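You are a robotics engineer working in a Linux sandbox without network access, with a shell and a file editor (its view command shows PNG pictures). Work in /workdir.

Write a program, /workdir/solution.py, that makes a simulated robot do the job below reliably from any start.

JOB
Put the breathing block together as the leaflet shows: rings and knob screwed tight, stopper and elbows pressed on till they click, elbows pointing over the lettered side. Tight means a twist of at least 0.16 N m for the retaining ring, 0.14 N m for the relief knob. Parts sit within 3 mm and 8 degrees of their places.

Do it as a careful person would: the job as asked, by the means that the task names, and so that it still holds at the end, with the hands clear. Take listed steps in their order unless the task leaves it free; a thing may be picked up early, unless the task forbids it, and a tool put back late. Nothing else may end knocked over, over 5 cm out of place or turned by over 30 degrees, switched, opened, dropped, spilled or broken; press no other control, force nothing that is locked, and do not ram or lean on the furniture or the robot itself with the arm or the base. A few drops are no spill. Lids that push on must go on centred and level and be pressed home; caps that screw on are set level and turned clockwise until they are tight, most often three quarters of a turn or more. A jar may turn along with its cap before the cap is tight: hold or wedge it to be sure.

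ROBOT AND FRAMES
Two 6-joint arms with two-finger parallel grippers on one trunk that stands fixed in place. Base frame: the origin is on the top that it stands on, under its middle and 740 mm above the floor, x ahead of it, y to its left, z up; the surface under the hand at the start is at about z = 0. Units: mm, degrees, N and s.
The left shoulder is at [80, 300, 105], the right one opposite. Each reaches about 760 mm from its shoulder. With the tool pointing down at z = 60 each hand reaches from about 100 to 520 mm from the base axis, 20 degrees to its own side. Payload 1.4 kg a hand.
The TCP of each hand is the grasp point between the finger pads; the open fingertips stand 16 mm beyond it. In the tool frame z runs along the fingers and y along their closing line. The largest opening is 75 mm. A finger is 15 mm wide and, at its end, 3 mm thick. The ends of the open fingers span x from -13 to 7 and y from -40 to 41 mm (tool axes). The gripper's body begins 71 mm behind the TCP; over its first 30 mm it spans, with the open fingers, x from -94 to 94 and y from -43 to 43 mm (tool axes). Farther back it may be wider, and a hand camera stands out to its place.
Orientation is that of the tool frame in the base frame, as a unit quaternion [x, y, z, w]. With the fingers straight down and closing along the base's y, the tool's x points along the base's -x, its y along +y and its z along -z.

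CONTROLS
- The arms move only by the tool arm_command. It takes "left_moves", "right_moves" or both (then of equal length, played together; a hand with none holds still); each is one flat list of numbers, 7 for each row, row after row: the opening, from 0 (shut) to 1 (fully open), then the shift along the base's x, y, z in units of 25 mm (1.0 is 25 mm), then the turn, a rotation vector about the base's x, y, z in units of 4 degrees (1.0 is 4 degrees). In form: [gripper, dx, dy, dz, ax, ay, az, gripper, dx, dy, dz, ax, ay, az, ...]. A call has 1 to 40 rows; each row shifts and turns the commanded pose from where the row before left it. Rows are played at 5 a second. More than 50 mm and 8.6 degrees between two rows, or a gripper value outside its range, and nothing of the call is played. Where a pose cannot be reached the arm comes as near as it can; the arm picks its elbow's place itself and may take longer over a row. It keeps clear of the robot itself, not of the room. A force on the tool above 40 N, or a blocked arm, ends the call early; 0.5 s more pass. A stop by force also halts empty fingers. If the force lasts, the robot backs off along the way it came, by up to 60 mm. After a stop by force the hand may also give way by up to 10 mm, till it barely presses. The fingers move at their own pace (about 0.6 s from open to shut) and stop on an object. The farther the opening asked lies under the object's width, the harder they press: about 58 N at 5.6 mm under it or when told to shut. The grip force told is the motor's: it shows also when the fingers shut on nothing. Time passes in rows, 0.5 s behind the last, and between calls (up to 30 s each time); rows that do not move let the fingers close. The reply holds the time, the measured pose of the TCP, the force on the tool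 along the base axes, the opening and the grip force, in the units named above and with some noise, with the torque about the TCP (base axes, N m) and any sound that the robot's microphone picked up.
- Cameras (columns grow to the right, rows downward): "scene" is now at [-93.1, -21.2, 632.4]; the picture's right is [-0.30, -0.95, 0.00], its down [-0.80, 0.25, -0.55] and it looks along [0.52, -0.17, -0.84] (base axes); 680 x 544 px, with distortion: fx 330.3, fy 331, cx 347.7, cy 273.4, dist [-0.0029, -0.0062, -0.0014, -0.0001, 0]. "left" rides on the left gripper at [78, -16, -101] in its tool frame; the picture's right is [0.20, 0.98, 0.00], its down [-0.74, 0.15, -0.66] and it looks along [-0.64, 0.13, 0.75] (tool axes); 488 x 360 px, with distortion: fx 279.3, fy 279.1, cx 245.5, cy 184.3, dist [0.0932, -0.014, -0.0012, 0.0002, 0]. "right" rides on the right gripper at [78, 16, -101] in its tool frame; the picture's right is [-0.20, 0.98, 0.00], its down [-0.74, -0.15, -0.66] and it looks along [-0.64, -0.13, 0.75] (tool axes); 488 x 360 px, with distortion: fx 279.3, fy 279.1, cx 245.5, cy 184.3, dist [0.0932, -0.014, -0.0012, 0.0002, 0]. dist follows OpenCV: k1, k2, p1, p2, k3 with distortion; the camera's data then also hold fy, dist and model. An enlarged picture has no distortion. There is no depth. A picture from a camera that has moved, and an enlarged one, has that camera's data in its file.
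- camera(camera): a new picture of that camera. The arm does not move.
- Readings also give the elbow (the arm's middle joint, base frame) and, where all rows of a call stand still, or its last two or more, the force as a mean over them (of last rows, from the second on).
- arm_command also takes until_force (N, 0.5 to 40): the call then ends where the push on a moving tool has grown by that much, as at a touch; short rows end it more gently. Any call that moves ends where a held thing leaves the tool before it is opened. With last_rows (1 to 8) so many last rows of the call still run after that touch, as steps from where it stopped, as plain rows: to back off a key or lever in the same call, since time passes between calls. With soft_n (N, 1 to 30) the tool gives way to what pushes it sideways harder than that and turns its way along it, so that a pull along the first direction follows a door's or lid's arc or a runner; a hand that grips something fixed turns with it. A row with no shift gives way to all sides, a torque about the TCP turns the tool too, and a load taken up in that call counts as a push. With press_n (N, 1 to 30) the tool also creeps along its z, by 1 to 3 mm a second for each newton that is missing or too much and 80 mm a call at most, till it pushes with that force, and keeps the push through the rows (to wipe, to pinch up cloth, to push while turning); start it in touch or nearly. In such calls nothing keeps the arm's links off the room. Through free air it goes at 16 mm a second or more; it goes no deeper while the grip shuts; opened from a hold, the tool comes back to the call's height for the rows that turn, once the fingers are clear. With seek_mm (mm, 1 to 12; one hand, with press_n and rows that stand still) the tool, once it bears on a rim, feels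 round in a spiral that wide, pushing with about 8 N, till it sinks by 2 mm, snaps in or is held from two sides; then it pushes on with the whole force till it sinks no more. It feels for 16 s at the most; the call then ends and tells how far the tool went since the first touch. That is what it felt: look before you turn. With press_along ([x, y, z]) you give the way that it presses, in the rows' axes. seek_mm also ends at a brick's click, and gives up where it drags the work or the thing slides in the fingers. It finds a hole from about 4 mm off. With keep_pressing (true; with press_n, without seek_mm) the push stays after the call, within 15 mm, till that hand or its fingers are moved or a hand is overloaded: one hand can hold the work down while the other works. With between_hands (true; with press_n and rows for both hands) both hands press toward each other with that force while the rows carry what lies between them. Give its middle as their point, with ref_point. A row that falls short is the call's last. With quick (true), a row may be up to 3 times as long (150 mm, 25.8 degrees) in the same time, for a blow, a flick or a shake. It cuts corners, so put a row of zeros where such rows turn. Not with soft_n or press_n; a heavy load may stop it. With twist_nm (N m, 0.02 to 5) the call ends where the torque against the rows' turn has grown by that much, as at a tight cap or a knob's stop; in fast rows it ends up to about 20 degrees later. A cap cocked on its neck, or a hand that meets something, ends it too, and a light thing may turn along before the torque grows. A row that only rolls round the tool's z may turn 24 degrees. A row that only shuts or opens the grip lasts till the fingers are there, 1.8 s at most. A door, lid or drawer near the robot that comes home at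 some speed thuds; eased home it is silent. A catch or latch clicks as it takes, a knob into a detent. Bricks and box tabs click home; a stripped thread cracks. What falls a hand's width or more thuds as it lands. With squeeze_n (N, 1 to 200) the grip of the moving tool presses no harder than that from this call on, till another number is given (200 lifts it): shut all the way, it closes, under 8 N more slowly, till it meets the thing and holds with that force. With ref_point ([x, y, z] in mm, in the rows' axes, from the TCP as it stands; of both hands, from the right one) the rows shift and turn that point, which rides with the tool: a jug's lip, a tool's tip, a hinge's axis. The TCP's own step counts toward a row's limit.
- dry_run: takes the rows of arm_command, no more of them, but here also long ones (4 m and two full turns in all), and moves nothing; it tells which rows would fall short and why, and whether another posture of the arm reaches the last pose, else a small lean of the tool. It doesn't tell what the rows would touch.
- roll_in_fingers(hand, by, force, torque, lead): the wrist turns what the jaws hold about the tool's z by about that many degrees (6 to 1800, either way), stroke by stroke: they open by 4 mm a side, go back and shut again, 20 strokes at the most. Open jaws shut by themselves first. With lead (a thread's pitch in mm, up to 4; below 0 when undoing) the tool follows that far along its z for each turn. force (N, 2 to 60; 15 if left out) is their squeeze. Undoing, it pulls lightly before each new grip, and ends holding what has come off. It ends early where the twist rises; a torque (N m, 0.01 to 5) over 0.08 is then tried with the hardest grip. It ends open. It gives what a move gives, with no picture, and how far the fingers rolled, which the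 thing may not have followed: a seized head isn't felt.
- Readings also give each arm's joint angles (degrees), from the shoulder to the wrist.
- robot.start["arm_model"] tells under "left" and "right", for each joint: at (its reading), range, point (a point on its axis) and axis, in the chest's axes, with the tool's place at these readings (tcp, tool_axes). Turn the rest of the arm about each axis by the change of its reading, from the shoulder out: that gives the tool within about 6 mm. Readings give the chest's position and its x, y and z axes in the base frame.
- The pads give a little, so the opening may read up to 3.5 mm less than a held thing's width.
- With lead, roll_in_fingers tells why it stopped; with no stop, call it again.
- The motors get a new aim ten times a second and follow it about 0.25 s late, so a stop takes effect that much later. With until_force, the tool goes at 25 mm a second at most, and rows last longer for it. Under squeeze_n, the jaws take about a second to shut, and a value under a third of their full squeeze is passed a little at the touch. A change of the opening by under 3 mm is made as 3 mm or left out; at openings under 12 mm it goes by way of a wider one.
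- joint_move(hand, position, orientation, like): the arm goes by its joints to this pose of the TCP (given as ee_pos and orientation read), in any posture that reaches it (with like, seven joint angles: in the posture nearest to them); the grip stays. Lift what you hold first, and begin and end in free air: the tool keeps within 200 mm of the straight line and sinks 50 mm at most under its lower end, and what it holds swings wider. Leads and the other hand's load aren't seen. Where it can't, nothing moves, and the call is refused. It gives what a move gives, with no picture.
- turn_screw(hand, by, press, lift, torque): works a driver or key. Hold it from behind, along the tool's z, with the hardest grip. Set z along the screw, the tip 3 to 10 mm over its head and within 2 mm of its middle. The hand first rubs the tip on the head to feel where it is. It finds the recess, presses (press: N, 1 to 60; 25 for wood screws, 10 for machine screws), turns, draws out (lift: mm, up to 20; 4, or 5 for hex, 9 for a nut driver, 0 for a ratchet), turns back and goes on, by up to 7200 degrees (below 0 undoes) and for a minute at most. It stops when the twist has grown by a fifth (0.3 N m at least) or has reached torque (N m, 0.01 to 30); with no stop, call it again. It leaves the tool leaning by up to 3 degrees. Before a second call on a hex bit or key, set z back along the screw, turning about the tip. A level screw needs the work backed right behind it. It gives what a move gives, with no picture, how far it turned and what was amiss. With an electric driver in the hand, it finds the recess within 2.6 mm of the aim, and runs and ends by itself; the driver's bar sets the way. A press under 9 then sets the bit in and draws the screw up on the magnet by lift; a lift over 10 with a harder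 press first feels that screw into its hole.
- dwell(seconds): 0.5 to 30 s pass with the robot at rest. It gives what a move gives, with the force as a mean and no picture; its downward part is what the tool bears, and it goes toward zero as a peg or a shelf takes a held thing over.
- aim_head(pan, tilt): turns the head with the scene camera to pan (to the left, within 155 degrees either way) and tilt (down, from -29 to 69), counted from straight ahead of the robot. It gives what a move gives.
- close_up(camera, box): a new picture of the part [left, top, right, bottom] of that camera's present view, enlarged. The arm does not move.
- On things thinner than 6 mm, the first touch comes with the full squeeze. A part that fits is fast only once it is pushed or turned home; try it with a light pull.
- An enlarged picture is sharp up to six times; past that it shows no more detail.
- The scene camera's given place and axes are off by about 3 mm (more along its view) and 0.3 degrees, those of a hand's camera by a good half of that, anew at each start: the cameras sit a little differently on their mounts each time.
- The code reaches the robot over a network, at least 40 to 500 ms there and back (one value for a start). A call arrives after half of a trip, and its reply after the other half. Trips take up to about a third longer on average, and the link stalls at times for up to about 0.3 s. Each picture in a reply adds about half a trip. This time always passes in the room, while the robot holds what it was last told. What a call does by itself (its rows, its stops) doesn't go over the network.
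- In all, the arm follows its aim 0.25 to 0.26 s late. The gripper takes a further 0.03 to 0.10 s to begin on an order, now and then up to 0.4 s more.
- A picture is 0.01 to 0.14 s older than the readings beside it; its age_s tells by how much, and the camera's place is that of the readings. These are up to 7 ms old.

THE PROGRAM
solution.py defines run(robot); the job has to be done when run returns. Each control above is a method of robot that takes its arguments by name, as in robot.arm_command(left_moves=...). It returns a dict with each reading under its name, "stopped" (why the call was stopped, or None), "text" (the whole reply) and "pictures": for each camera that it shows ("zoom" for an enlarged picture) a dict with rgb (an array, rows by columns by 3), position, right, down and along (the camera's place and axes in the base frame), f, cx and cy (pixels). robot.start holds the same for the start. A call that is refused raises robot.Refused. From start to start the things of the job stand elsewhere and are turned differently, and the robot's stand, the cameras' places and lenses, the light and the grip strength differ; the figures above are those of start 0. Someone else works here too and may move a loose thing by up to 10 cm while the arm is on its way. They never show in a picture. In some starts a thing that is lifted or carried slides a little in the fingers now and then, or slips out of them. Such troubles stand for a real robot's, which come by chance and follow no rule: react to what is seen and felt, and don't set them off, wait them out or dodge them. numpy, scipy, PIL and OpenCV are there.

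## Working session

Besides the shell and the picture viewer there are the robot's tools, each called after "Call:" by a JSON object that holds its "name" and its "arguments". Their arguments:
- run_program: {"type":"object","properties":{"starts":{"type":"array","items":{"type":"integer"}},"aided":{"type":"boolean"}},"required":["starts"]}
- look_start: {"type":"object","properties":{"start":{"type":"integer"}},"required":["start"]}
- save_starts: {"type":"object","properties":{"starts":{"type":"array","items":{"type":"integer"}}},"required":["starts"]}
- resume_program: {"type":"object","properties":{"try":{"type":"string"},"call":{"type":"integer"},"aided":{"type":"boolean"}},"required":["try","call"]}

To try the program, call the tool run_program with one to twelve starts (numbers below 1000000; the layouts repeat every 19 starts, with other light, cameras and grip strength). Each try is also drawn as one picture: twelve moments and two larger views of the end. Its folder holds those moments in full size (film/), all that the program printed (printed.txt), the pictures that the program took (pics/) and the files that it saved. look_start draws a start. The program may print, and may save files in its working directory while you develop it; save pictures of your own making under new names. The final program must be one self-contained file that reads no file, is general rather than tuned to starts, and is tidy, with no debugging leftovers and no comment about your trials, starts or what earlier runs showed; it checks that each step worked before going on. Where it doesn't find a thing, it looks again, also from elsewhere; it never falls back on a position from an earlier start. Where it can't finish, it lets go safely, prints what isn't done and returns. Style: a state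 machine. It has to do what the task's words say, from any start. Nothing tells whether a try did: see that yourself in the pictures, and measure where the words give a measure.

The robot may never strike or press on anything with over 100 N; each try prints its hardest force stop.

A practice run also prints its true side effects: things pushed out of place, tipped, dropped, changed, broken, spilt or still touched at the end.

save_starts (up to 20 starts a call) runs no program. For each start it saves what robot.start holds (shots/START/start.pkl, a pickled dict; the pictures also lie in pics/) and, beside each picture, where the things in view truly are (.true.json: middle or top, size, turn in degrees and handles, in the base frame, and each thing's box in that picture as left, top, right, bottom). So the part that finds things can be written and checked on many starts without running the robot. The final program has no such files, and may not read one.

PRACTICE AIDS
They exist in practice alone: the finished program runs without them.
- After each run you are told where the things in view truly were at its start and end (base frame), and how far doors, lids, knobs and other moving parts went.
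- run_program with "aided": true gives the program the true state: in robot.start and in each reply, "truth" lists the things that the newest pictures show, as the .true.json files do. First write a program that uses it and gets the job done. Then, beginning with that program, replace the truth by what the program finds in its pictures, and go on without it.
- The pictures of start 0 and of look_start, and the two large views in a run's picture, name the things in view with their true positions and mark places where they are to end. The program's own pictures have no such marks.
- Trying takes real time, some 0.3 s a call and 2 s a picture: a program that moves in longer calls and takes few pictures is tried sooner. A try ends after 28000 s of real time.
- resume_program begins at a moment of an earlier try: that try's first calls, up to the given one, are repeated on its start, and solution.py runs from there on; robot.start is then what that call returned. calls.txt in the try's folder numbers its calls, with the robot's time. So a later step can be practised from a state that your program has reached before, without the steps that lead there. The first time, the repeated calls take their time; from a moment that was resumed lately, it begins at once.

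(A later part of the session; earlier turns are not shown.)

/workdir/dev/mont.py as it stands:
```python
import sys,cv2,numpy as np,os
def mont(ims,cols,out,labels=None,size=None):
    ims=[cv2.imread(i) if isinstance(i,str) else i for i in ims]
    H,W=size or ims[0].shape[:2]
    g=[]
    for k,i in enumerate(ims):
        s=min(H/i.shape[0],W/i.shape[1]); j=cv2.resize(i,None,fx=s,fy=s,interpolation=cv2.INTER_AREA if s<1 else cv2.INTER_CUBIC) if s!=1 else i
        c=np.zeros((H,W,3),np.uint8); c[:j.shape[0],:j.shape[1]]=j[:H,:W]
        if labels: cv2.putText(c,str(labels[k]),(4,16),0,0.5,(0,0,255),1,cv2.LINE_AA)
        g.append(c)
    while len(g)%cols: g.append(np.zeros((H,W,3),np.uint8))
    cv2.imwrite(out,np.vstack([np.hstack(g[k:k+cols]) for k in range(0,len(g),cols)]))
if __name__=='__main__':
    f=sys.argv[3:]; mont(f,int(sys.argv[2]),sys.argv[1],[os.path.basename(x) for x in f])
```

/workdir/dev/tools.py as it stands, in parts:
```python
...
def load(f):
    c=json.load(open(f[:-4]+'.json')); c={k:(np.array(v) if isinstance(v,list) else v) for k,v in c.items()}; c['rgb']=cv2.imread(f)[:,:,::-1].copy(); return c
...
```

```bash
cd /workdir && cat dev/exp1.py; cat dev/tools.py; cat solution.py
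```

```text
from core import *
import pickle, time, traceback
from tools import draw, mont
np.set_printoptions(precision=2,suppress=True,linewidth=200)
LOG=[]; IMS=[]; OUT=[]
def note(*a):
    s=' '.join(str(np.round(x,2)) if isinstance(x,(float,np.floating,np.ndarray)) else str(x) for x in a); OUT.append(s)
    open('notes.txt','a').write(s+'\n')
_read=Arm.read
def read(self,reply):
    _read(self,reply); LOG.append((self.side,{k:v for k,v in reply.items() if k not in('pictures','arm_model')},self.joints,self.tool))
Arm.read=read
def shot(view,shape,place,label):
    im=draw(view.rgb,view.outline(shape,place,1.5)[1],k=1); cv2.putText(im,label,(4,350),0,.5,(0,0,255)); cv2.imwrite('ov_%03d.jpg'%len(IMS),im); IMS.append((view.picture,view.place,view.covers,place,label))
_init=View.__init__
def init(self,picture,*a,**k):
    _init(self,picture,*a,**k); self.rgb=picture['rgb']; self.picture=picture
View.__init__=init

def grasp(point,yaw,tilt):
    return pose(point+np.multiply.outer(7.3*abs(np.sin(np.radians(tilt-15))),Z))@hand(yaw,tilt)@pose(-TIP)

class Exp:
    def __init__(s,robot,truth):
        s.robot=robot; s.arms={h:Arm(robot,h) for h in ('left','right')}; s.bench=b=Bench([a.foot for a in s.arms.values()])
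        for t in truth:
            P=pose([*t['centre'][:2],t['foot_top_z'][0]],[0,0,t['yaw']])
            if t['name']=='breathing block': b.block=P
            for k in KINDS:
                if k.name==t['name']: b.parts.append(Part(k,P))
    def home(s,arm,az): return inverse(about(Z,az)@pose((270,0,200))@hand(0,20))
    def travel(s,arm,tool):
        q=arm.joints_for(tool); assert leeway(q)>-6,q
        arm.follow(sweep([arm.wanted,q]))
    def park(s,arm):
        arm.follow(sweep([arm.wanted,s.home(arm,arm.joints[0]),s.home(arm,arm.outward*70)]))
    def calibrate(s,arm):
        b=s.bench
        f=View(arm.picture,arm.mount).locate(Fingers(75),pose(),(2,2,2,.15,.15,.15),arm.mount[:3,3],1.2); arm.mount=inv(f.place)@arm.mount
        note(arm.side,'mount',f.score,change(pose(),f.place))
        mid=apply(b.block,Z*50); az=bearing(mid-arm.foot[:3,3])
        yaw,tilt,far=np.random.default_rng(0).uniform((-100,-15,180),(100,25,340),(600,3)).T
        tools=hand(az+yaw,tilt); tools[:,:3,3]=mid-((tools@arm.mount@along(Z,far))[:,:3,3])
        q=arm.joints_for(tools); ok=(leeway(q)>3)&(b.clearance(tools,gripper_points(75))>40)&(tools[:,2,3]>125); q=q[ok]
        ch=[q[np.argmin(far[ok])]]
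        for k in range(5): ch.append(q[np.argmax(norm((q[:,None]-ch)/(8,10,15,10,12,50),axis=2).min(1))])
        ch.sort(key=lambda q:q[5]); seen=[]
        arm.follow(sweep([arm.wanted,s.home(arm,arm.joints[0]),s.home(arm,ch[0][0])]))
        for c in ch:
            arm.follow(sweep([arm.wanted,c])); seen.append((arm.joints,arm.backlash,arm.tool,arm.look()))
        for doubt,keep in (((20,20,12,3,3,3),1),((6,6,6,1.5,1.5,1.5),3),((3,3,3,1,1,1),6),((2,2,2,.5,.5,.5),6)):
            fits=[v.locate(BLOCK,T@inv(arm.tool_at(j,backlash=k))@b.block,doubt,Z*50,3,3) for j,k,T,v in seen]
            o=np.argsort([-f.score for f in fits])[:keep]
            sg=[(seen[i][0],seen[i][1],b.block@inv(fits[i].place)@seen[i][2]) for i in o]; arm.calibrate(sg)
            e=np.array([change(arm.tool_at(j,backlash=k),T) for j,k,T in sg])
            note(' cal',ok.sum(),np.array([f.score for f in fits]),np.sqrt((e**2).mean(0)))
        note(' err',arm.errors); arm.sightings=sg
        for f,x in zip(fits,seen): shot(x[3],BLOCK,f.place,'cal')
    def see(s,arm,part,doubt,label):
        k=part.kind; v=arm.look(s.bench.covers(part),part.middle,k.size+2*doubt[0]+4)
        f=v.locate(k.shape,part.place,doubt,k.middle,1.0); note(' ',label,f.score,change(part.place,f.place)); shot(v,k.shape,f.place,k.name+' '+label); return f
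    def see_held(s,arm,part,doubt=(1.5,.8,1.5,.5,2,.01)):
        k=part.kind; v=arm.look((),apply(arm.tool@s.held,k.middle),k.size+8); v=View(v.picture,arm.mount,[Fingers(arm.width)])
        f=v.locate(k.shape,s.held,doubt,k.middle,1.0); note('  held',f.score,change(s.held,f.place)); shot(v,k.shape,f.place,k.name+' held'); s.held=f.place
    def see_block(s,arm,port):
        b=s.bench; v=arm.look(b.covers(s.part)+[Placed(s.part.kind.shape,arm.tool@s.held)]); m=apply(PORTS[port].place,Z*55)
        f=v.locate(BLOCK,b.block,(2,2,1,.3,.3,.5),m,2.5); shot(v,BLOCK,f.place,'block'); return f.place
    def pick(s,arm,part,yaws=np.arange(-180,180,10),tilt=15,squeeze=15):
        k=part.kind; b=s.bench; s.part=part; arm.opening=min(k.width+14,75)
        T=grasp(apply(part.place,Z*k.hold),yaws,tilt+0*yaws); q=arm.joints_for(T); c=b.clearance(T,gripper_points(arm.opening)[6:],part)
        i=np.argmin(abs(q[:,5])/30-np.minimum(c,6)+100*(leeway(q)<0)); yaw=yaws[i]; note(k.name,arm.side,'yaw',yaw,'clear',c[i],'q',q[i],'t',arm.reply['t'])
        G=lambda up=0: along(Z,up)@grasp(apply(part.place,Z*k.hold),yaw,tilt)
        s.travel(arm,G(110-k.hold)); arm.move(G(k.height-k.hold+25),25)
        part.place=s.see(arm,part,(5,5,2,.3,.3,8 if k is ELBOW else .01),'far').place
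        arm.move(G(k.height-k.hold+3))
        part.place=s.see(arm,part,(1.5,1.5,1,.3,.3,3 if k is ELBOW else .01),'near').place
        arm.move(G(4),6); arm.move(G(),4)
        arm.grip(0,squeeze); note('  width',arm.width,arm.reply[arm.side+'_gripper_force'],change(G(),arm.tool))
        h=inv(arm.tool)@part.place; a=h[:3,2]*[1,0,1]; h[:3,:3]=aligning(h[:3,2],a/norm(a))[:3,:3]@h[:3,:3]; h[1,3]=0; s.held=h
        arm.move(G(20),8); s.see_held(arm,part); arm.move(G(95),25)
    def goal(s,block,port,height):
        return block@PORTS[port].place@along(Z,height)@about(Z,s.spin)@inv(s.held)
    def foot(s,arm,port): 
        P=inv(s.block@PORTS[port].place)@arm.tool@s.held; return np.r_[P[:3,3],np.degrees(P[:2,2])]
    def state(s,arm,port,label):
        t=arm.reply['text']; extra=[l for l in t.split('\n') if not l.startswith(('left','right','t:','chest','head'))]
        note('  ',label,s.foot(arm,port).round(1),'F',arm.force,'M',arm.moment[2],' | '.join(extra)[:200])
    def over(s,arm,port,spins=np.arange(-180,180,10),roll=0):
        k=s.part.kind; b=s.bench; s.spin=spins; T=s.goal(b.block,port,k.rest); q=arm.joints_for(T); c=b.clearance(T,gripper_points(k.width+8)[6:],s.part)
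        i=np.argmin(abs(q[:,5]-roll)/30-np.minimum(c,6)+100*(leeway(q)<0)); s.spin=spins[i]; note('  over',port,'clear',c[i],q[i])
        s.travel(arm,s.goal(b.block,port,max(k.entry+20,92))); s.block=b.block
        for up in (12,7,3):
            arm.move(s.goal(s.block,port,k.entry+up),6); s.block=s.see_block(arm,port)
            if up==12: s.see_held(arm,s.part)
        s.state(arm,port,"seen")
    def lower(s,arm,port,heights):
        for h in heights:
            arm.move(s.goal(s.block,port,h),2,free=False); s.state(arm,port,'to %.1f'%h)
    def release(s,arm,port):
        k=s.part.kind; arm.grip(k.width+8); T=arm.goal
        arm.move(along(Z,k.height-k.hold+5)@T,6); s.part.port=port; s.part.place=s.block@PORTS[port].place@along(Z,k.rest)
        arm.opening=75; arm.move(along(Z,k.height-k.hold+20)@T,12)
        v=arm.look(s.bench.covers(s.part)+[Placed(BLOCK,s.block)],s.part.middle,k.size+12)
        f=v.locate(k.shape,s.part.place,(.5,.5,4,1,1,8 if k is ELBOW else .01),k.middle,1.0); note('  check',f.score,change(s.part.place,f.place)); shot(v,k.shape,f.place,k.name+' check')
        arm.move(along(Z,125-T[2,3])@T,25)
    def touch(s,arm,port,h,force,step=1.5):
        while h>s.part.kind.rest-14:
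            h-=step; s.lower(arm,port,[h])
            if arm.force[2]>force or 'click' in arm.reply['text']: break
        return h
    def screw(s,arm,port,h,limit):
        k=s.part.kind; first=s.spin; arm.grip(0,30); total=0
        for stroke in range(8):
            for i in range(8):
                s.spin-=20; total+=20; h+=np.clip((arm.force[2]-7)*.2,-1,1); arm.move(s.goal(s.block,port,h),free=False)
                if i%2 or abs(arm.moment[2])>.1: s.state(arm,port,'turn %d'%total)
                if abs(arm.moment[2])>limit: s.spin+=3; arm.move(s.goal(s.block,port,h+2),free=False); return
            arm.move(s.goal(s.block,port,h+2),free=False); arm.grip(k.width+12); spins=np.linspace(s.spin,first,26)[1:]; s.spin=spins; arm.follow(arm.joints_for(s.goal(s.block,port,h+2))); s.spin=first
            arm.grip(0,30); s.state(arm,port,'regrip')
    def save(s):
        pickle.dump((LOG,IMS,{h:(a.errors,a.mount,getattr(a,'sightings',None)) for h,a in s.arms.items()}),open('log.pkl','wb'))
import json, cv2, numpy as np, glob, pickle, time, sys, os
from mont import mont
np.set_printoptions(precision=2,suppress=True,linewidth=220)
def load(f):
    c=json.load(open(f[:-4]+'.json')); c={k:(np.array(v) if isinstance(v,list) else v) for k,v in c.items()}; c['rgb']=cv2.imread(f)[:,:,::-1].copy(); return c
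def draw(rgb,uv,col=(0,0,255),im=None,k=2):
    if im is None: im=cv2.resize(rgb[:,:,::-1],None,fx=k,fy=k,interpolation=cv2.INTER_CUBIC)
    for u,v in uv:
        x,y=int(round((u+.5)*k-.5)),int(round((v+.5)*k-.5))
        if 0<=x<im.shape[1] and 0<=y<im.shape[0]:
            if k>1: cv2.circle(im,(x,y),1,col,-1)
            else: im[y,x]=col
    return im
import sys; sys.path.insert(0,'/workdir/dev')
from exp1 import *
def run(robot):
    e=Exp(robot,robot.start['truth'])
    try:
      for side,kinds in (('left',(SEAT,DISC,DOME,RING,POPPET,SPRING,SENSOR,ELBOW)),('right',(KNOB,STOPPER))):
        A=e.arms[side]; e.calibrate(A)
        for kind in kinds:
            if not any(p.kind is kind for p in e.bench.parts): continue
            part=max((p for p in e.bench.parts if p.kind is kind),key=lambda p:p.place[1,3]); port=kind.ports[-1]
            if kind is ELBOW: e.pick(A,part,yaw_of(part.place)+np.array([90.,-90])); e.over(A,port,np.array([0.,180]))
            else: e.pick(A,part); e.over(A,port,roll=-80*(kind.joint=='screw'))
            if kind.joint=='loose': e.lower(A,port,[kind.entry-4,max(kind.rest+1,PORTS[port].top+2-kind.hold)])
            if kind.joint=='screw': e.screw(A,port,e.touch(A,port,kind.entry,5,2.5),.28)
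            if kind.joint=='press': h=e.touch(A,port,kind.entry,30,2); e.lower(A,port,[e.foot(A,port)[2]+1])
            e.release(A,port)
        e.park(A)
    finally:
        e.save()
```

View /workdir/start0/pics/000_scene.png

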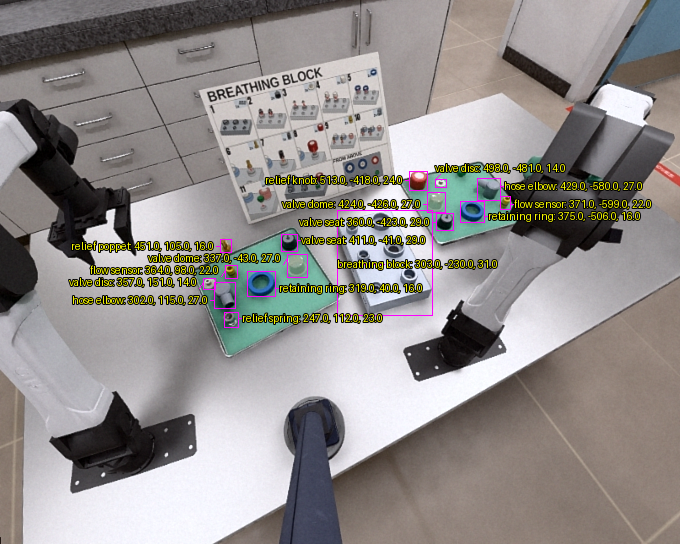

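```bash
cd /workdir && ls runs tmp shots/0 shots/0/pics runs/008_start0/pics && python3 -c "
import pickle
T=pickle.load(open('tmp/truth.pkl','rb'))
for t in T[0]: print(t)
s=pickle.load(open('shots/0/start.pkl','rb')); print(s.keys()); print(s['text'])
"; cat dev/mont.py
```

```text
runs:
002_start0
003_start4
004_start4
005_start4
005_start5
006_start2
007_start4
008_start0
008_start1
008_start10
008_start13
008_start15
008_start16
008_start3
008_start4
008_start7
008_start9
009_start9
010_start2
010_start9
011_start9
012_start9
013_start9
014_start9
015_start12

runs/008_start0/pics:
000_left.json
000_left.png
000_right.json
000_right.png
000_scene.json
000_scene.png
008_scene.json
008_scene.png
009_zoom.json
009_zoom.png
010_zoom.json
010_zoom.png
011_zoom.json
011_zoom.png
012_zoom.json
012_zoom.png
013_zoom.json
013_zoom.png
014_zoom.json
014_zoom.png
015_zoom.json
015_zoom.png
016_zoom.json
016_zoom.png
021_right.json
021_right.png
023_right.json
023_right.png
026_right.json
026_right.png
028_right.json
028_right.png
030_right.json
030_right.png
032_right.json
032_right.png
035_right.json
035_right.png
037_right.json
037_right.png
039_right.json
039_right.png
042_right.json
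042_right.png
044_right.json
044_right.png
046_right.json
046_right.png
049_right.json
049_right.png
051_right.json
051_right.png
053_right.json
053_right.png
055_right.json
055_right.png
058_right.json
058_right.png
060_right.json
060_right.png
062_right.json
062_right.png
065_right.json
065_right.png
067_right.json
067_right.png
069_right.json
069_right.png
071_right.json
071_right.png
074_right.json
074_right.png
076_right.json
076_right.png
078_right.json
078_right.png
081_right.json
081_right.png
083_right.json
083_right.png
085_right.json
085_right.png
087_right.json
087_right.png
090_right.json
090_right.png
092_right.json
092_right.png
094_right.json
094_right.png
097_right.json
097_right.png
099_right.json
099_right.png
101_right.json
101_right.png

shots/0:
pics
start.pkl

shots/0/pics:
000_left.json
000_left.png
000_left.true.json
000_right.json
000_right.png
000_right.true.json
000_scene.json
000_scene.png
000_scene.true.json

tmp:
D.pkl
D2.pkl
G.pkl
G2.pkl
ba.py
ba2.py
ba3.py
cal.py
cal2.py
cal3.py
cal4.py
cal5.py
dome.py
fing.py
fing2.py
fing3.py
fing4.py
kin2.py
m.png
m2.png
map.py
ov.py
ov0.png
ov1.png
ov2.png
ov3.png
prof.py
rect.py
st2.py
st3.py
st4.py
st5.py
st6.py
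steps.py
truth.pkl
{'name': 'breathing block', 'centre': [303.0, -230.0, 31.0], 'size': [240.0, 140.0, 62.0], 'yaw': -180.0, 'tilt': 0, 'foot_top_z': [0.0, 62.0]}
{'name': 'valve seat', 'centre': [411.0, -41.0, 29.0], 'size': [37.0, 37.0, 41.0], 'yaw': -40.0, 'tilt': 0, 'foot_top_z': [8.0, 49.0]}
{'name': 'valve disc', 'centre': [357.0, 151.0, 14.0], 'size': [27.0, 27.0, 12.0], 'yaw': 49.0, 'tilt': 0, 'foot_top_z': [8.0, 20.0]}
{'name': 'valve dome', 'centre': [337.0, -43.0, 27.0], 'size': [45.0, 45.0, 37.0], 'yaw': -77.0, 'tilt': 0, 'foot_top_z': [8.0, 45.0]}
{'name': 'flow sensor', 'centre': [364.0, 98.0, 22.0], 'size': [18.0, 18.0, 28.0], 'yaw': -33.0, 'tilt': 0, 'foot_top_z': [8.0, 36.0]}
{'name': 'valve seat', 'centre': [360.0, -423.0, 29.0], 'size': [37.0, 37.0, 41.0], 'yaw': -172.0, 'tilt': 0, 'foot_top_z': [8.0, 49.0]}
{'name': 'valve disc', 'centre': [498.0, -481.0, 14.0], 'size': [27.0, 27.0, 12.0], 'yaw': -149.0, 'tilt': 0, 'foot_top_z': [8.0, 20.0]}
{'name': 'valve dome', 'centre': [424.0, -426.0, 27.0], 'size': [45.0, 45.0, 37.0], 'yaw': -89.0, 'tilt': 0, 'foot_top_z': [8.0, 45.0]}
{'name': 'flow sensor', 'centre': [371.0, -599.0, 22.0], 'size': [18.0, 18.0, 28.0], 'yaw': 115.0, 'tilt': 0, 'foot_top_z': [8.0, 36.0]}
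{'name': 'relief poppet', 'centre': [451.0, 105.0, 16.0], 'size': [21.0, 21.0, 32.0], 'yaw': 177.0, 'tilt': 0, 'foot_top_z': [0.0, 32.0], 'box': [-14, 71, 7, 100]}
{'name': 'relief spring', 'centre': [247.0, 112.0, 23.0], 'size': [20.0, 20.0, 30.0], 'yaw': -146.0, 'tilt': 0, 'foot_top_z': [8.0, 38.0]}
{'name': 'retaining ring', 'centre': [319.0, 40.0, 16.0], 'size': [56.0, 56.0, 16.0], 'yaw': -77.0, 'tilt': 0, 'foot_top_z': [8.0, 24.0]}
{'name': 'hose elbow', 'centre': [302.0, 115.0, 27.0], 'size': [34.0, 56.0, 38.0], 'yaw': -77.0, 'tilt': 0, 'foot_top_z': [8.0, 46.0]}
{'name': 'retaining ring', 'centre': [375.0, -506.0, 16.0], 'size': [56.0, 56.0, 16.0], 'yaw': -2.0, 'tilt': 0, 'foot_top_z': [8.0, 24.0]}
{'name': 'hose elbow', 'centre': [429.0, -580.0, 27.0], 'size': [34.0, 56.0, 38.0], 'yaw': 121.0, 'tilt': 0, 'foot_top_z': [8.0, 46.0]}
{'name': 'relief knob', 'centre': [513.0, -418.0, 24.0], 'size': [44.0, 44.0, 32.0], 'yaw': -24.0, 'tilt': 0, 'foot_top_z': [8.0, 40.0]}
dict_keys(['stopped', 'text', 't', 'left_ee_pos', 'left_orientation', 'left_ft_force', 'left_moment', 'left_grip_width', 'left_gripper_force', 'left_joint angles', 'left_elbow', 'right_ee_pos', 'right_orientation', 'right_ft_force', 'right_moment', 'right_grip_width', 'right_gripper_force', 'right_joint angles', 'right_elbow', 'chest position', 'chest axes', 'head pan, tilt', 'pictures', 'arm_model'])
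t: 0.0
left_ee_pos: [399.4, 297.0, 120.3]
left_orientation: [-0.004, 1.0, -0.003, 0.004]
left_ft_force: [0.5, 0.0, 0.8]
left_moment: [0.01, 0.0, 0.02]
left_grip_width: 74.9
left_gripper_force: 0.1
left_joint angles: [0.2, 24.6, 0.0, 75.6, 79.4, 89.6, 0.7]
left_elbow: [190.0, 299.2, 345.0]
right_ee_pos: [177.2, -529.4, 130.8]
right_orientation: [0.004, 1.0, 0.002, -0.007]
right_ft_force: [0.4, -0.4, 1.0]
right_moment: [0.01, 0.0, 0.01]
right_grip_width: 74.9
right_gripper_force: 0.1
right_joint angles: [-54.7, 2.4, 0.0, 101.0, 77.3, 90.5, -54.1]
right_elbow: [78.0, -325.2, 369.0]
chest position: [-0.2, -0.1, 104.9]
chest axes: [[1.0, 0.0, 0.0], [0.0, 1.0, 0.0], [0.0, 0.0, 1.0]]
head pan, tilt: [-17.5, 56.8]
import sys,cv2,numpy as np,os
def mont(ims,cols,out,labels=None,size=None):
    ims=[cv2.imread(i) if isinstance(i,str) else i for i in ims]
    H,W=size or ims[0].shape[:2]
    g=[]
    for k,i in enumerate(ims):
        s=min(H/i.shape[0],W/i.shape[1]); j=cv2.resize(i,None,fx=s,fy=s,interpolation=cv2.INTER_AREA if s<1 else cv2.INTER_CUBIC) if s!=1 else i
        c=np.zeros((H,W,3),np.uint8); c[:j.shape[0],:j.shape[1]]=j[:H,:W]
        if labels: cv2.putText(c,str(labels[k]),(4,16),0,0.5,(0,0,255),1,cv2.LINE_AA)
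        g.append(c)
    while len(g)%cols: g.append(np.zeros((H,W,3),np.uint8))
    cv2.imwrite(out,np.vstack([np.hstack(g[k:k+cols]) for k in range(0,len(g),cols)]))
if __name__=='__main__':
    f=sys.argv[3:]; mont(f,int(sys.argv[2]),sys.argv[1],[os.path.basename(x) for x in f])
```

```bash
cd /workdir && python3 dev/mont.py tmp/m.png 3 runs/008_start13/pics/008_scene.png runs/008_start13/pics/0{09,10,11,12,13,14,15,16}_zoom.png; python3 dev/mont.py tmp/m2.png 3 runs/008_start{0,1,3,4,7,9,10,15,16}/pics/008_scene.png; cat runs/008_start13/calls.txt | head -20; cat runs/008_start13/pics/009_zoom.json
```

```text
1 1.9 s arm_command
2 7.0 s arm_command
3 9.0 s arm_command
4 14.0 s arm_command
5 15.4 s aim_head
6 15.7 s camera
7 16.2 s close_up
8 16.6 s close_up
9 17.1 s close_up
10 17.6 s close_up
11 18.0 s close_up
12 18.5 s close_up
13 18.9 s close_up
14 19.4 s close_up
15 26.4 s arm_command
16 28.8 s arm_command
17 29.8 s arm_command
18 30.1 s camera
19 31.2 s arm_command
20 31.5 s camera
{"position": [-87.1, 4.6, 635.8], "right": [0.0634, -0.998, 0.0], "down": [-0.808, -0.0514, -0.587], "along": [0.5858, 0.0372, -0.8096], "f": 937.0, "cx": 1115.8, "cy": 516.1, "age_s": 0.03}
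```

View /workdir/tmp/m.png

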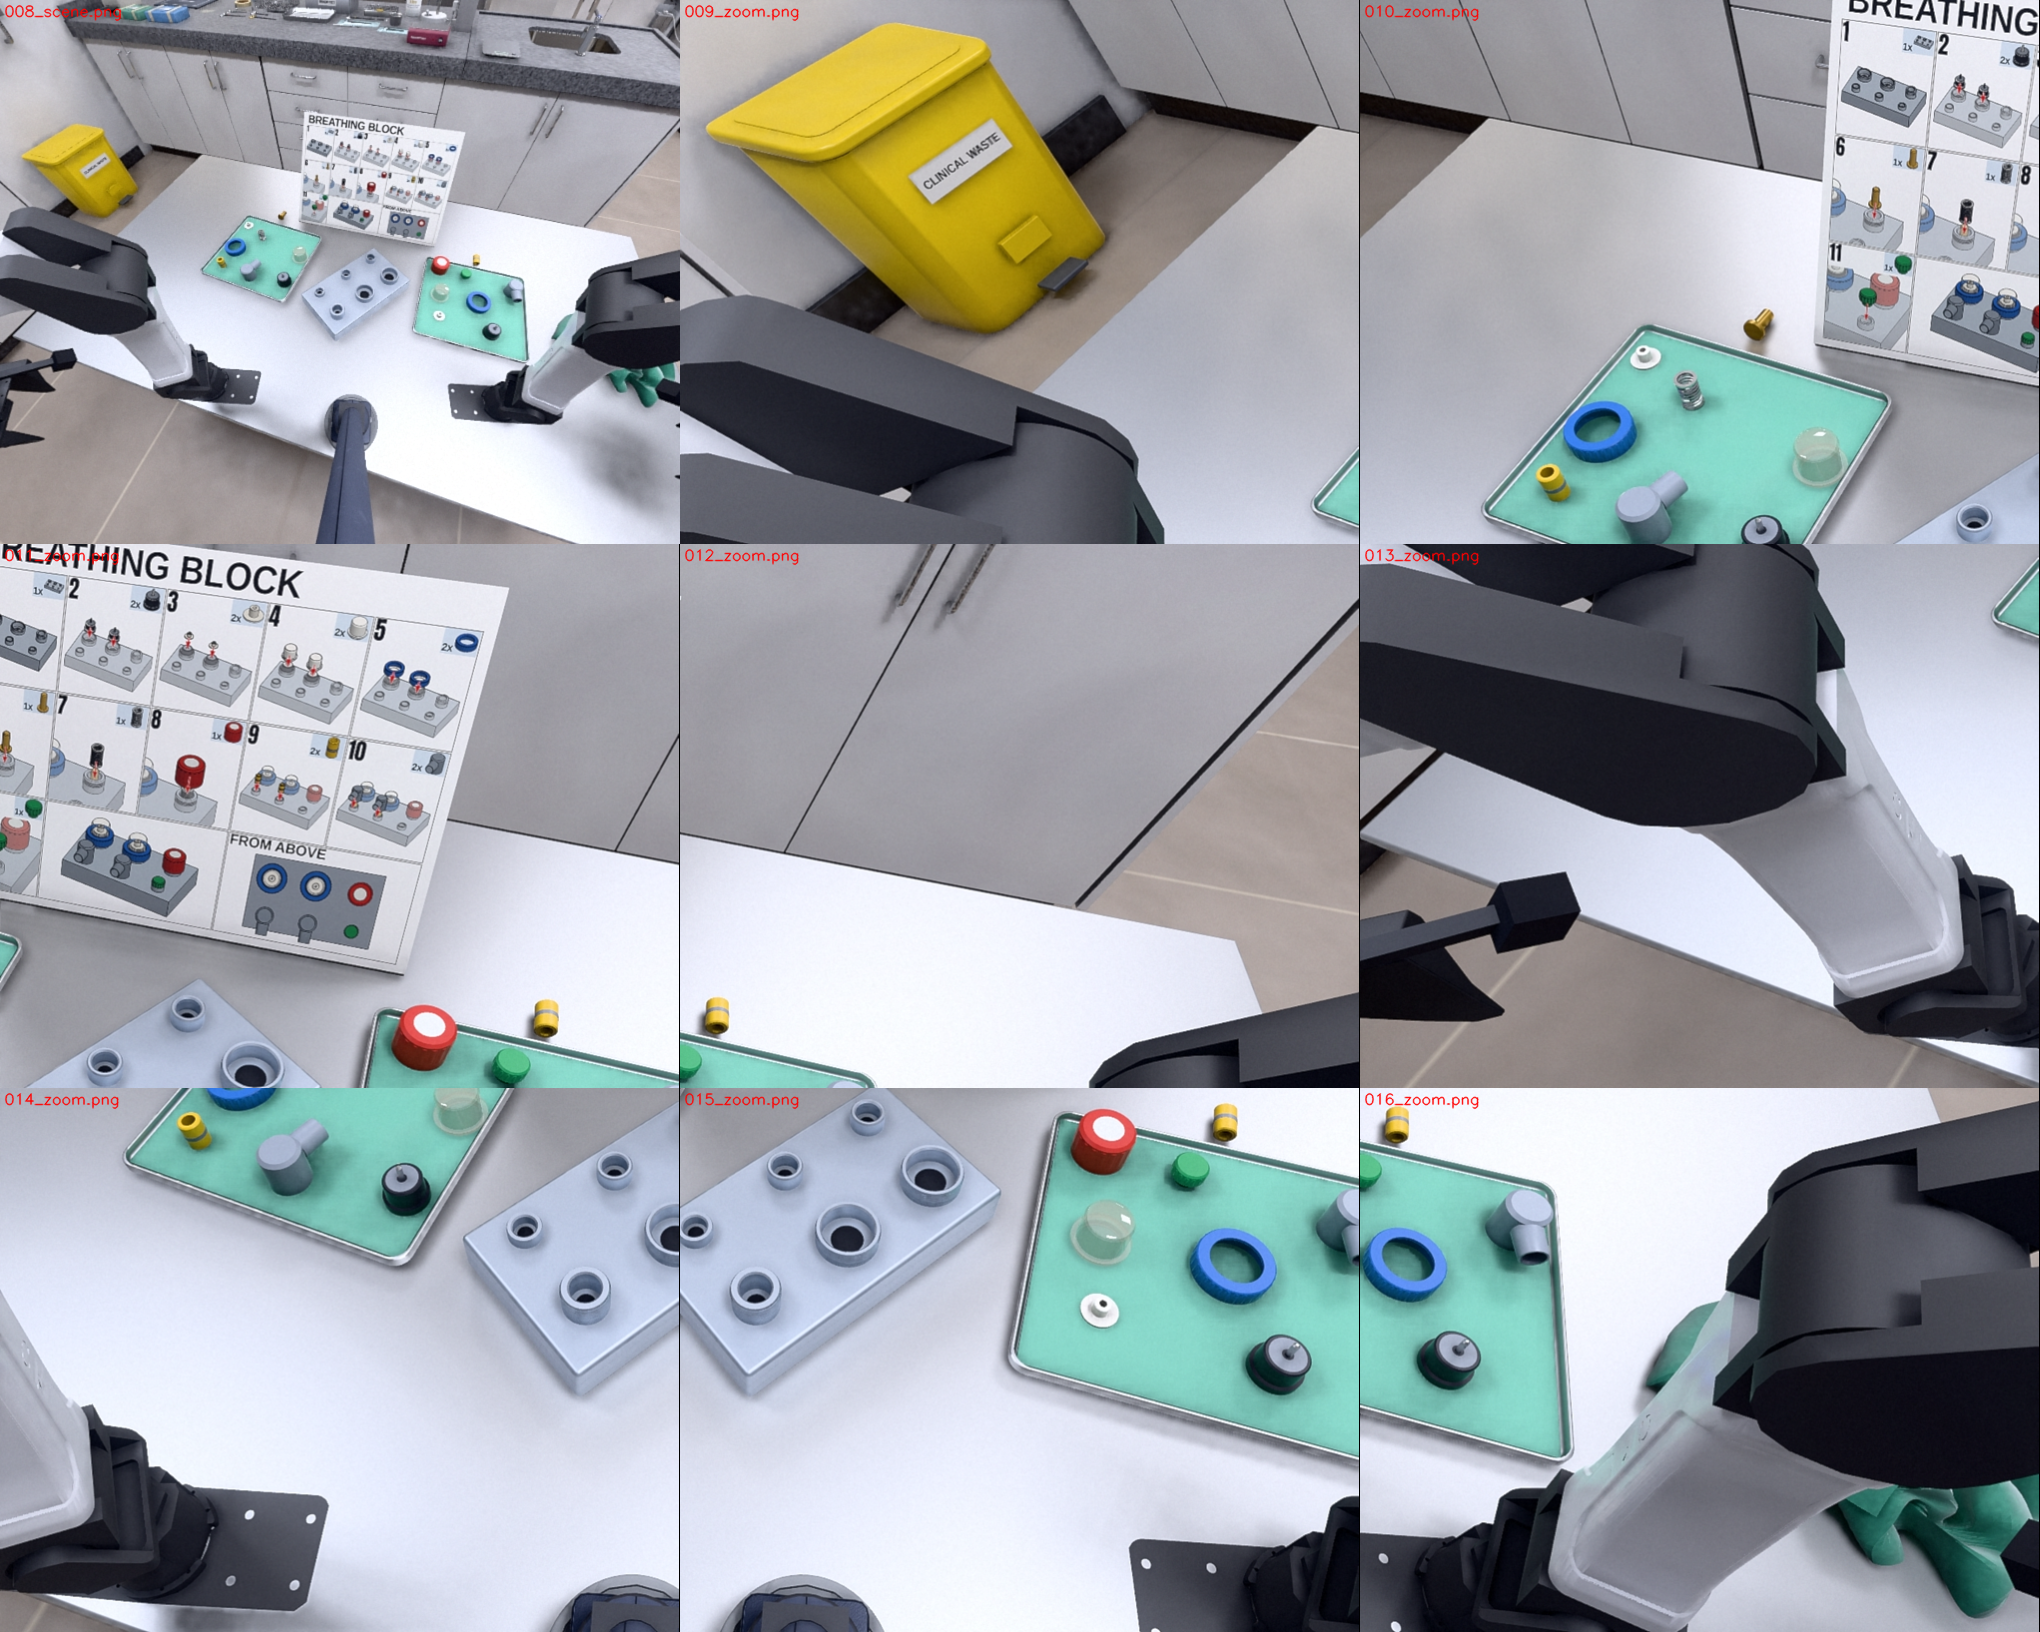

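View /workdir/tmp/m2.png

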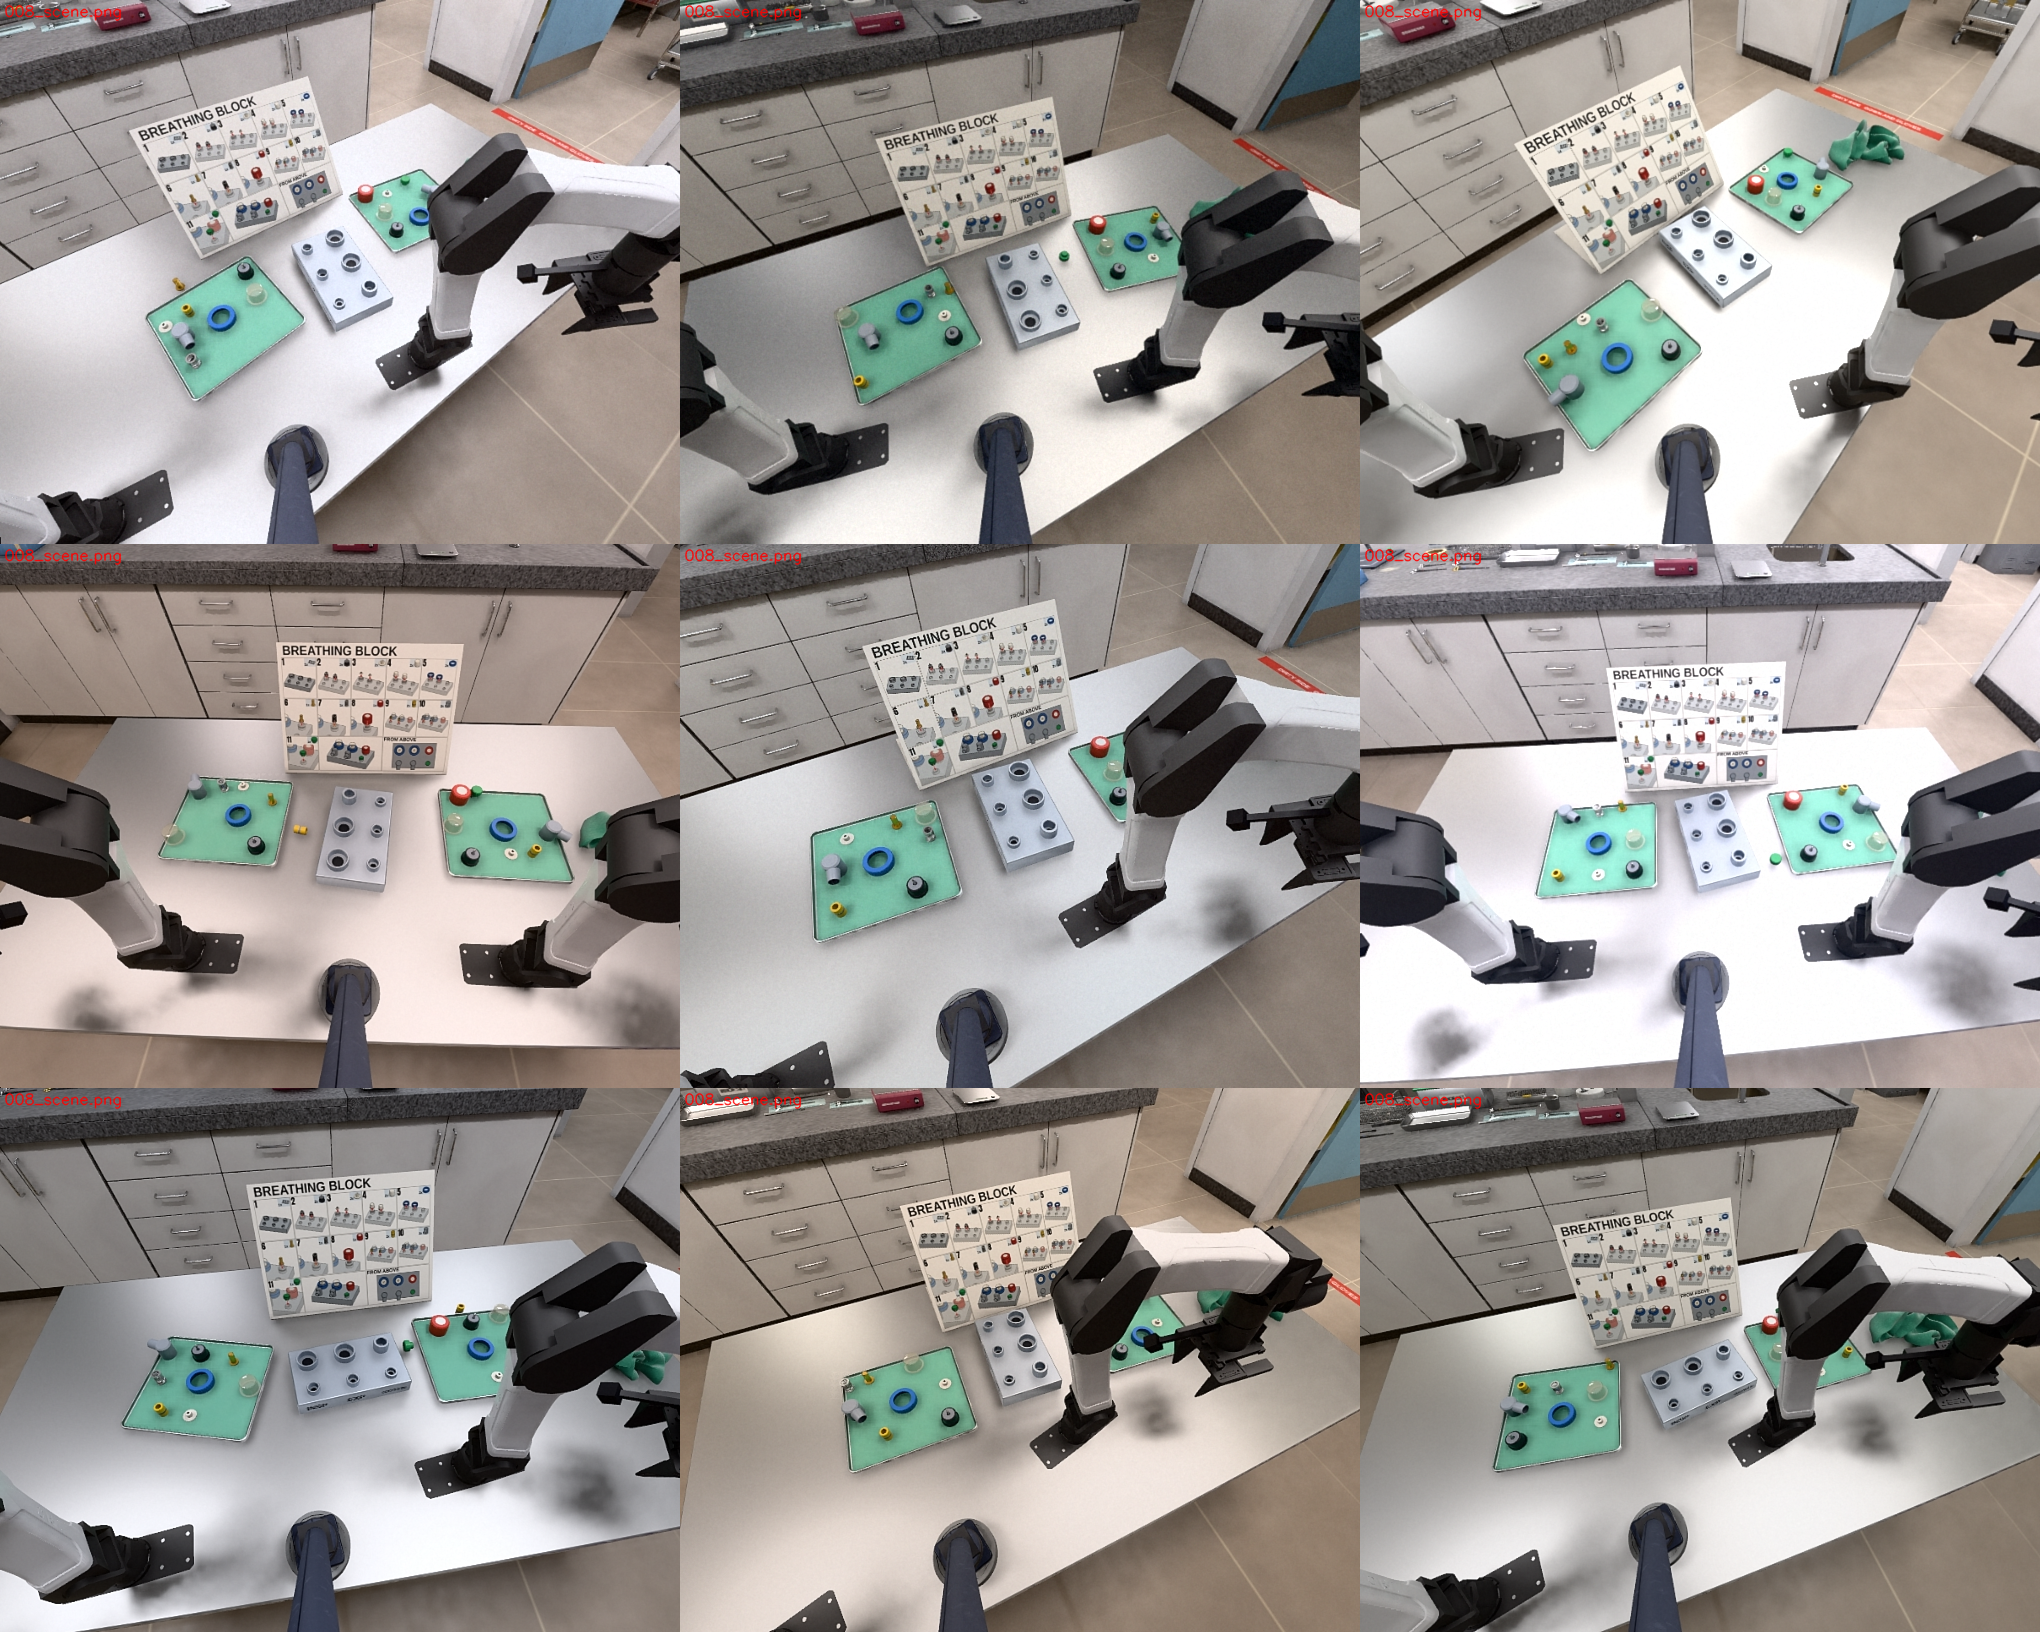

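```bash
cd /workdir && cat tmp/prof.py | head -60; cat > tmp/lst.py <<'E'
import sys; sys.path.insert(0,'dev')
from core import *
from tools import *
import collections
for f in sorted(glob.glob('runs/*/log.pkl')):
    try:
        L=pickle.load(open(f,'rb'))
        if len(L)==3: print(f,collections.Counter(x[4].split()[1] if ' ' in x[4] else x[4] for x in L[1]))
    except Exception as e: print(f,'err')
E
python3 tmp/lst.py
```

```text
import sys; sys.path.insert(0,'dev')
from ex import *
from vis import *
from mont import mont
L=pickle.load(open('runs/006_start2/log.pkl','rb')); V=L['views']
def seat(a=18.5,h1=8,b=15.7,c=1.2,H=26.2,g=12.6,gi=4,p=2.3,t=1.5,tr=.9,T=41,c0=1.4): return [[a-c0,0,0],[a,c0,1],[a,h1,1],[b,h1,1],[b,H-c,1],[b-c,H,1],[g,H,1],[gi,H,1],[p,H,1],[p,T-t,1],[tr,T,1],[0,T,0]]
def disc(a=13.5,h1=2,b=5.8,T=12,i=2.7,c=.3): return [[a,0,1],[a,h1,1],[b,h1,1],[b,T,1],[i,T,1],[i,0,0]]
def dome(a=22.5,h0=8,h1=11,b=18.4,c=1.5,cz=2.3,T=37,i=16.3,it=34.6,s=18.4,sc=1,i0=16.3): return [[s-sc,0,1],[s,sc,1],[s,h0,1],[a,h0,1],[a,h1,1],[b,h1,1],[b,T-cz,1],[b-c,T,1],[0,T,0],[0,it,0],[i,it,1],[i0,0,1]]
def sensor(a=9,c=1.2,z1=12,z2=16,T=28,i=5.5): return [[a-c,0,0],[a,c,1],[a,z1,1],[a,z2,1],[a,T-c,1],[a-c,T,1],[i,T,1],[i,0,0]]
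def poppet(a=10.5,h1=3,b=5.8,c=1.2,T=32): return [[a,0,1],[a,h1,1],[b,h1,1],[b,T-c,1],[b-c,T,1],[0,T,0]]
def spring(a=10,i=7,T=30,t=2): return [[a,0,1],[a,t,1],[a,T-t,1],[a,T,1],[i,T,1],[i,T-t,1],[i,0,0]]
def ring(a=27.6,c=1.,T=16,i=18.5,t=3,w=23.7): return [[a,0,1],[a,T-c,1],[a-c,T,1],[i,T,1],[i,T-t,1],[w,T-t,0],[w,0,1]]
def elbow(a=17,c=3,cz=3,T=38): return [[a,0,1],[a,T-cz,1],[a-c,T,1],[0,T,0]]
def knob(a=21.6,c=2,cz=2,T=32,w=11): return [[a,0,1],[a,T-cz,1],[a-c,T,1],[w,T,1],[0,T,0]]
def stopper(p=8.2,h1=10,a=12.6,c=1.2,T=21): return [[p,0,1],[p,h1,0],[a,h1,1],[a,T-c,1],[a-c,T,1],[0,T,0]]
import inspect
jobs=[(seat,(0,1),dict(a=18.5,T=41)),(disc,(2,3),dict(a=13.5,T=12)),(dome,(4,5),dict(a=22.5,T=37)),(sensor,(6,7),dict(a=9,T=28)),(poppet,(8,9),dict(a=10.5,T=32)),(spring,(10,11),dict(a=10,T=30)),(ring,(12,13),dict(a=27.6,T=16)),(elbow,(14,15),dict(a=17,T=38)),(knob,(16,17),dict(a=21.6,T=32)),(stopper,(18,19),dict(a=12.6,T=21))]
ims=[]
for fn,idx,anchor in jobs:
    if len(sys.argv)>1 and fn.__name__ not in sys.argv: continue
    sg=inspect.signature(fn).parameters; names=list(sg); g=np.array([sg[k].default for k in names],float); g0=g.copy()
    vs=[];Ms=[]
    for i in idx:
        t=V[i][0]; v=View(V[i][4],1.0); pr=np.array(fn(*g),float); best=None
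        ch=channels(v,2.5)
        for dz in range(-14,7,2):
            M=inv(v.T)@frame(rv([-.3,-3.3,0]),[*t['centre'][:2],8]); M[:3,3]*=1+dz/M[2,3]
            C=inv(M)[:3,3]; P,T,I=outline(pr,C,1.); k=~blocked(pr,P,C); uv,n=normals(v,app(M,P[k]),T[k]@M[:3,:3].T)
            ok=(uv>0).all(1)&(uv<[v.w-1,v.h-1]).all(1); S=shifts(ch,uv[ok],n[ok],70); y,x=np.unravel_index(S.argmax(),S.shape)
            if best is None or S.max()>best[0]:
                M[:2,3]+=(np.array([x,y])-70)*M[2,3]/v.f; best=(S.max(),M)
        vs.append(v);Ms.append(best[1])
    M0=[m.copy() for m in Ms]
    for it,(rch,sig) in enumerate([(5,1.5)]*8+[(3,.8)]*4):
        N=len(g)+6*len(vs); A=np.zeros((N,N)); b=np.zeros(N); out=[]
        for j,(v,M) in enumerate(zip(vs,Ms)):
            C=inv(M)[:3,3]; pr=np.array(fn(*g),float); nn=[60]*len(pr)
            P,T,I=outline(pr,C,nn); k=~blocked(pr,P,C) if fn is not dome else np.ones(len(P),bool); X=app(M,P[k]); uv,n=normals(v,X,T[k]@M[:3,:3].T)
            J=np.zeros((len(X),N)); c=X.mean(0)
            for a in range(len(g)):
                g2=g.copy(); g2[a]+=.01; P2=outline(np.array(fn(*g2),float),C,nn)[0]
                if len(P2)==len(P): J[:,a]=((v.pix(app(M,P2[k]))-uv)*n).sum(1)/.01
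            J[:,len(g)+6*j:len(g)+6*j+6]=np.stack([((v.pix(X+e*.01)-uv)*n).sum(1)/.01 for e in np.eye(3)]+[((v.pix(X+np.cross(e,X-c)*np.radians(.01))-uv)*n).sum(1)/.01 for e in np.eye(3)],1)
            d,w=v.candidates(uv,n,rch,4); kk=w*np.exp(-d**2/(2*sig**2)); jj=kk.argmax(1); r=np.arange(len(jj)); e,kk=d[r,jj],kk[r,jj]
            A+=J.T@(J*kk[:,None]); b+=J.T@(kk*e); out.append((c,uv,kk))
            o=len(g)+6*j+3; A[o:o+3,o:o+3]+=np.eye(3)*.3; b[o:o+3]+=.3*logr(M0[j][:3,:3]@M[:3,:3].T)
        for a,nm in enumerate(names):
            w=300 if nm in anchor else 3
            A[a,a]+=w; b[a]+=w*((anchor[nm]-g[a]) if nm in anchor else 0)
        x=np.linalg.solve(A+np.eye(N)*.01,b); g+=x[:len(g)]
        for j in range(len(vs)):
            y=x[len(g)+6*j:][:6]; R=rv(y[3:]); c=out[j][0]; Ms[j]=frame(R,c-R@c+y[:3])@Ms[j]
    print(fn.__name__,dict(zip(names,np.round(g,2).tolist())),[round(o[2].mean(),2) for o in out])
    for v,M,o,i in zip(vs,Ms,out,idx):
        W=v.T@M; print('    ',W[:3,3]-[*V[i][0]['centre'][:2],8],W[:3,2]*57.3)
        im=draw(v,o[1],k=2); c=o[1].mean(0)*2; x0=int(np.clip(c[0]-320,0,976-640)); y0=int(np.clip(c[1]-320,0,720-640)); ims.append(im[y0:y0+640,x0:x0+640])
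mont(ims[:12],4,'tmp/m.png',size=(500,500))
if ims[12:]: mont(ims[12:],4,'tmp/m2.png',size=(480,480))
runs/005_start4/log.pkl err
runs/005_start5/log.pkl err
runs/006_start2/log.pkl err
runs/009_start9/log.pkl Counter({'block': 14, 'seat': 7, 'disc': 7, 'dome': 7, 'poppet': 7, 'spring': 7, 'sensor': 7, 'ring': 7, 'cal': 6})
runs/013_start9/log.pkl Counter({'cal': 6, 'block': 6, 'seat': 5, 'disc': 5, 'dome': 3})
runs/014_start9/log.pkl Counter({'block': 9, 'cal': 6, 'seat': 5, 'disc': 5, 'dome': 5, 'ring': 3})
runs/015_start12/log.pkl Counter({'block': 30, 'cal': 12, 'seat': 5, 'disc': 5, 'dome': 5, 'ring': 5, 'poppet': 5, 'spring': 5, 'sensor': 5, 'elbow': 5, 'knob': 5, 'stopper': 5})
```

```bash
cd /workdir && cat > tmp/show.py <<'E'
import sys; sys.path.insert(0,'dev')
from core import *
from tools import *
L=pickle.load(open('runs/015_start12/log.pkl','rb'))[1]
ims=[];lab=[]
for pic,place,cov,fit,label in L:
    if any(k in label for k in ('stopper','dome','elbow')) and 'near' not in label:
        ims.append(pic['rgb'][:,:,::-1]); lab.append(label)
mont(ims,4,'tmp/m.png',lab)
E
python3 tmp/show.py
```

```text
(no output)
```

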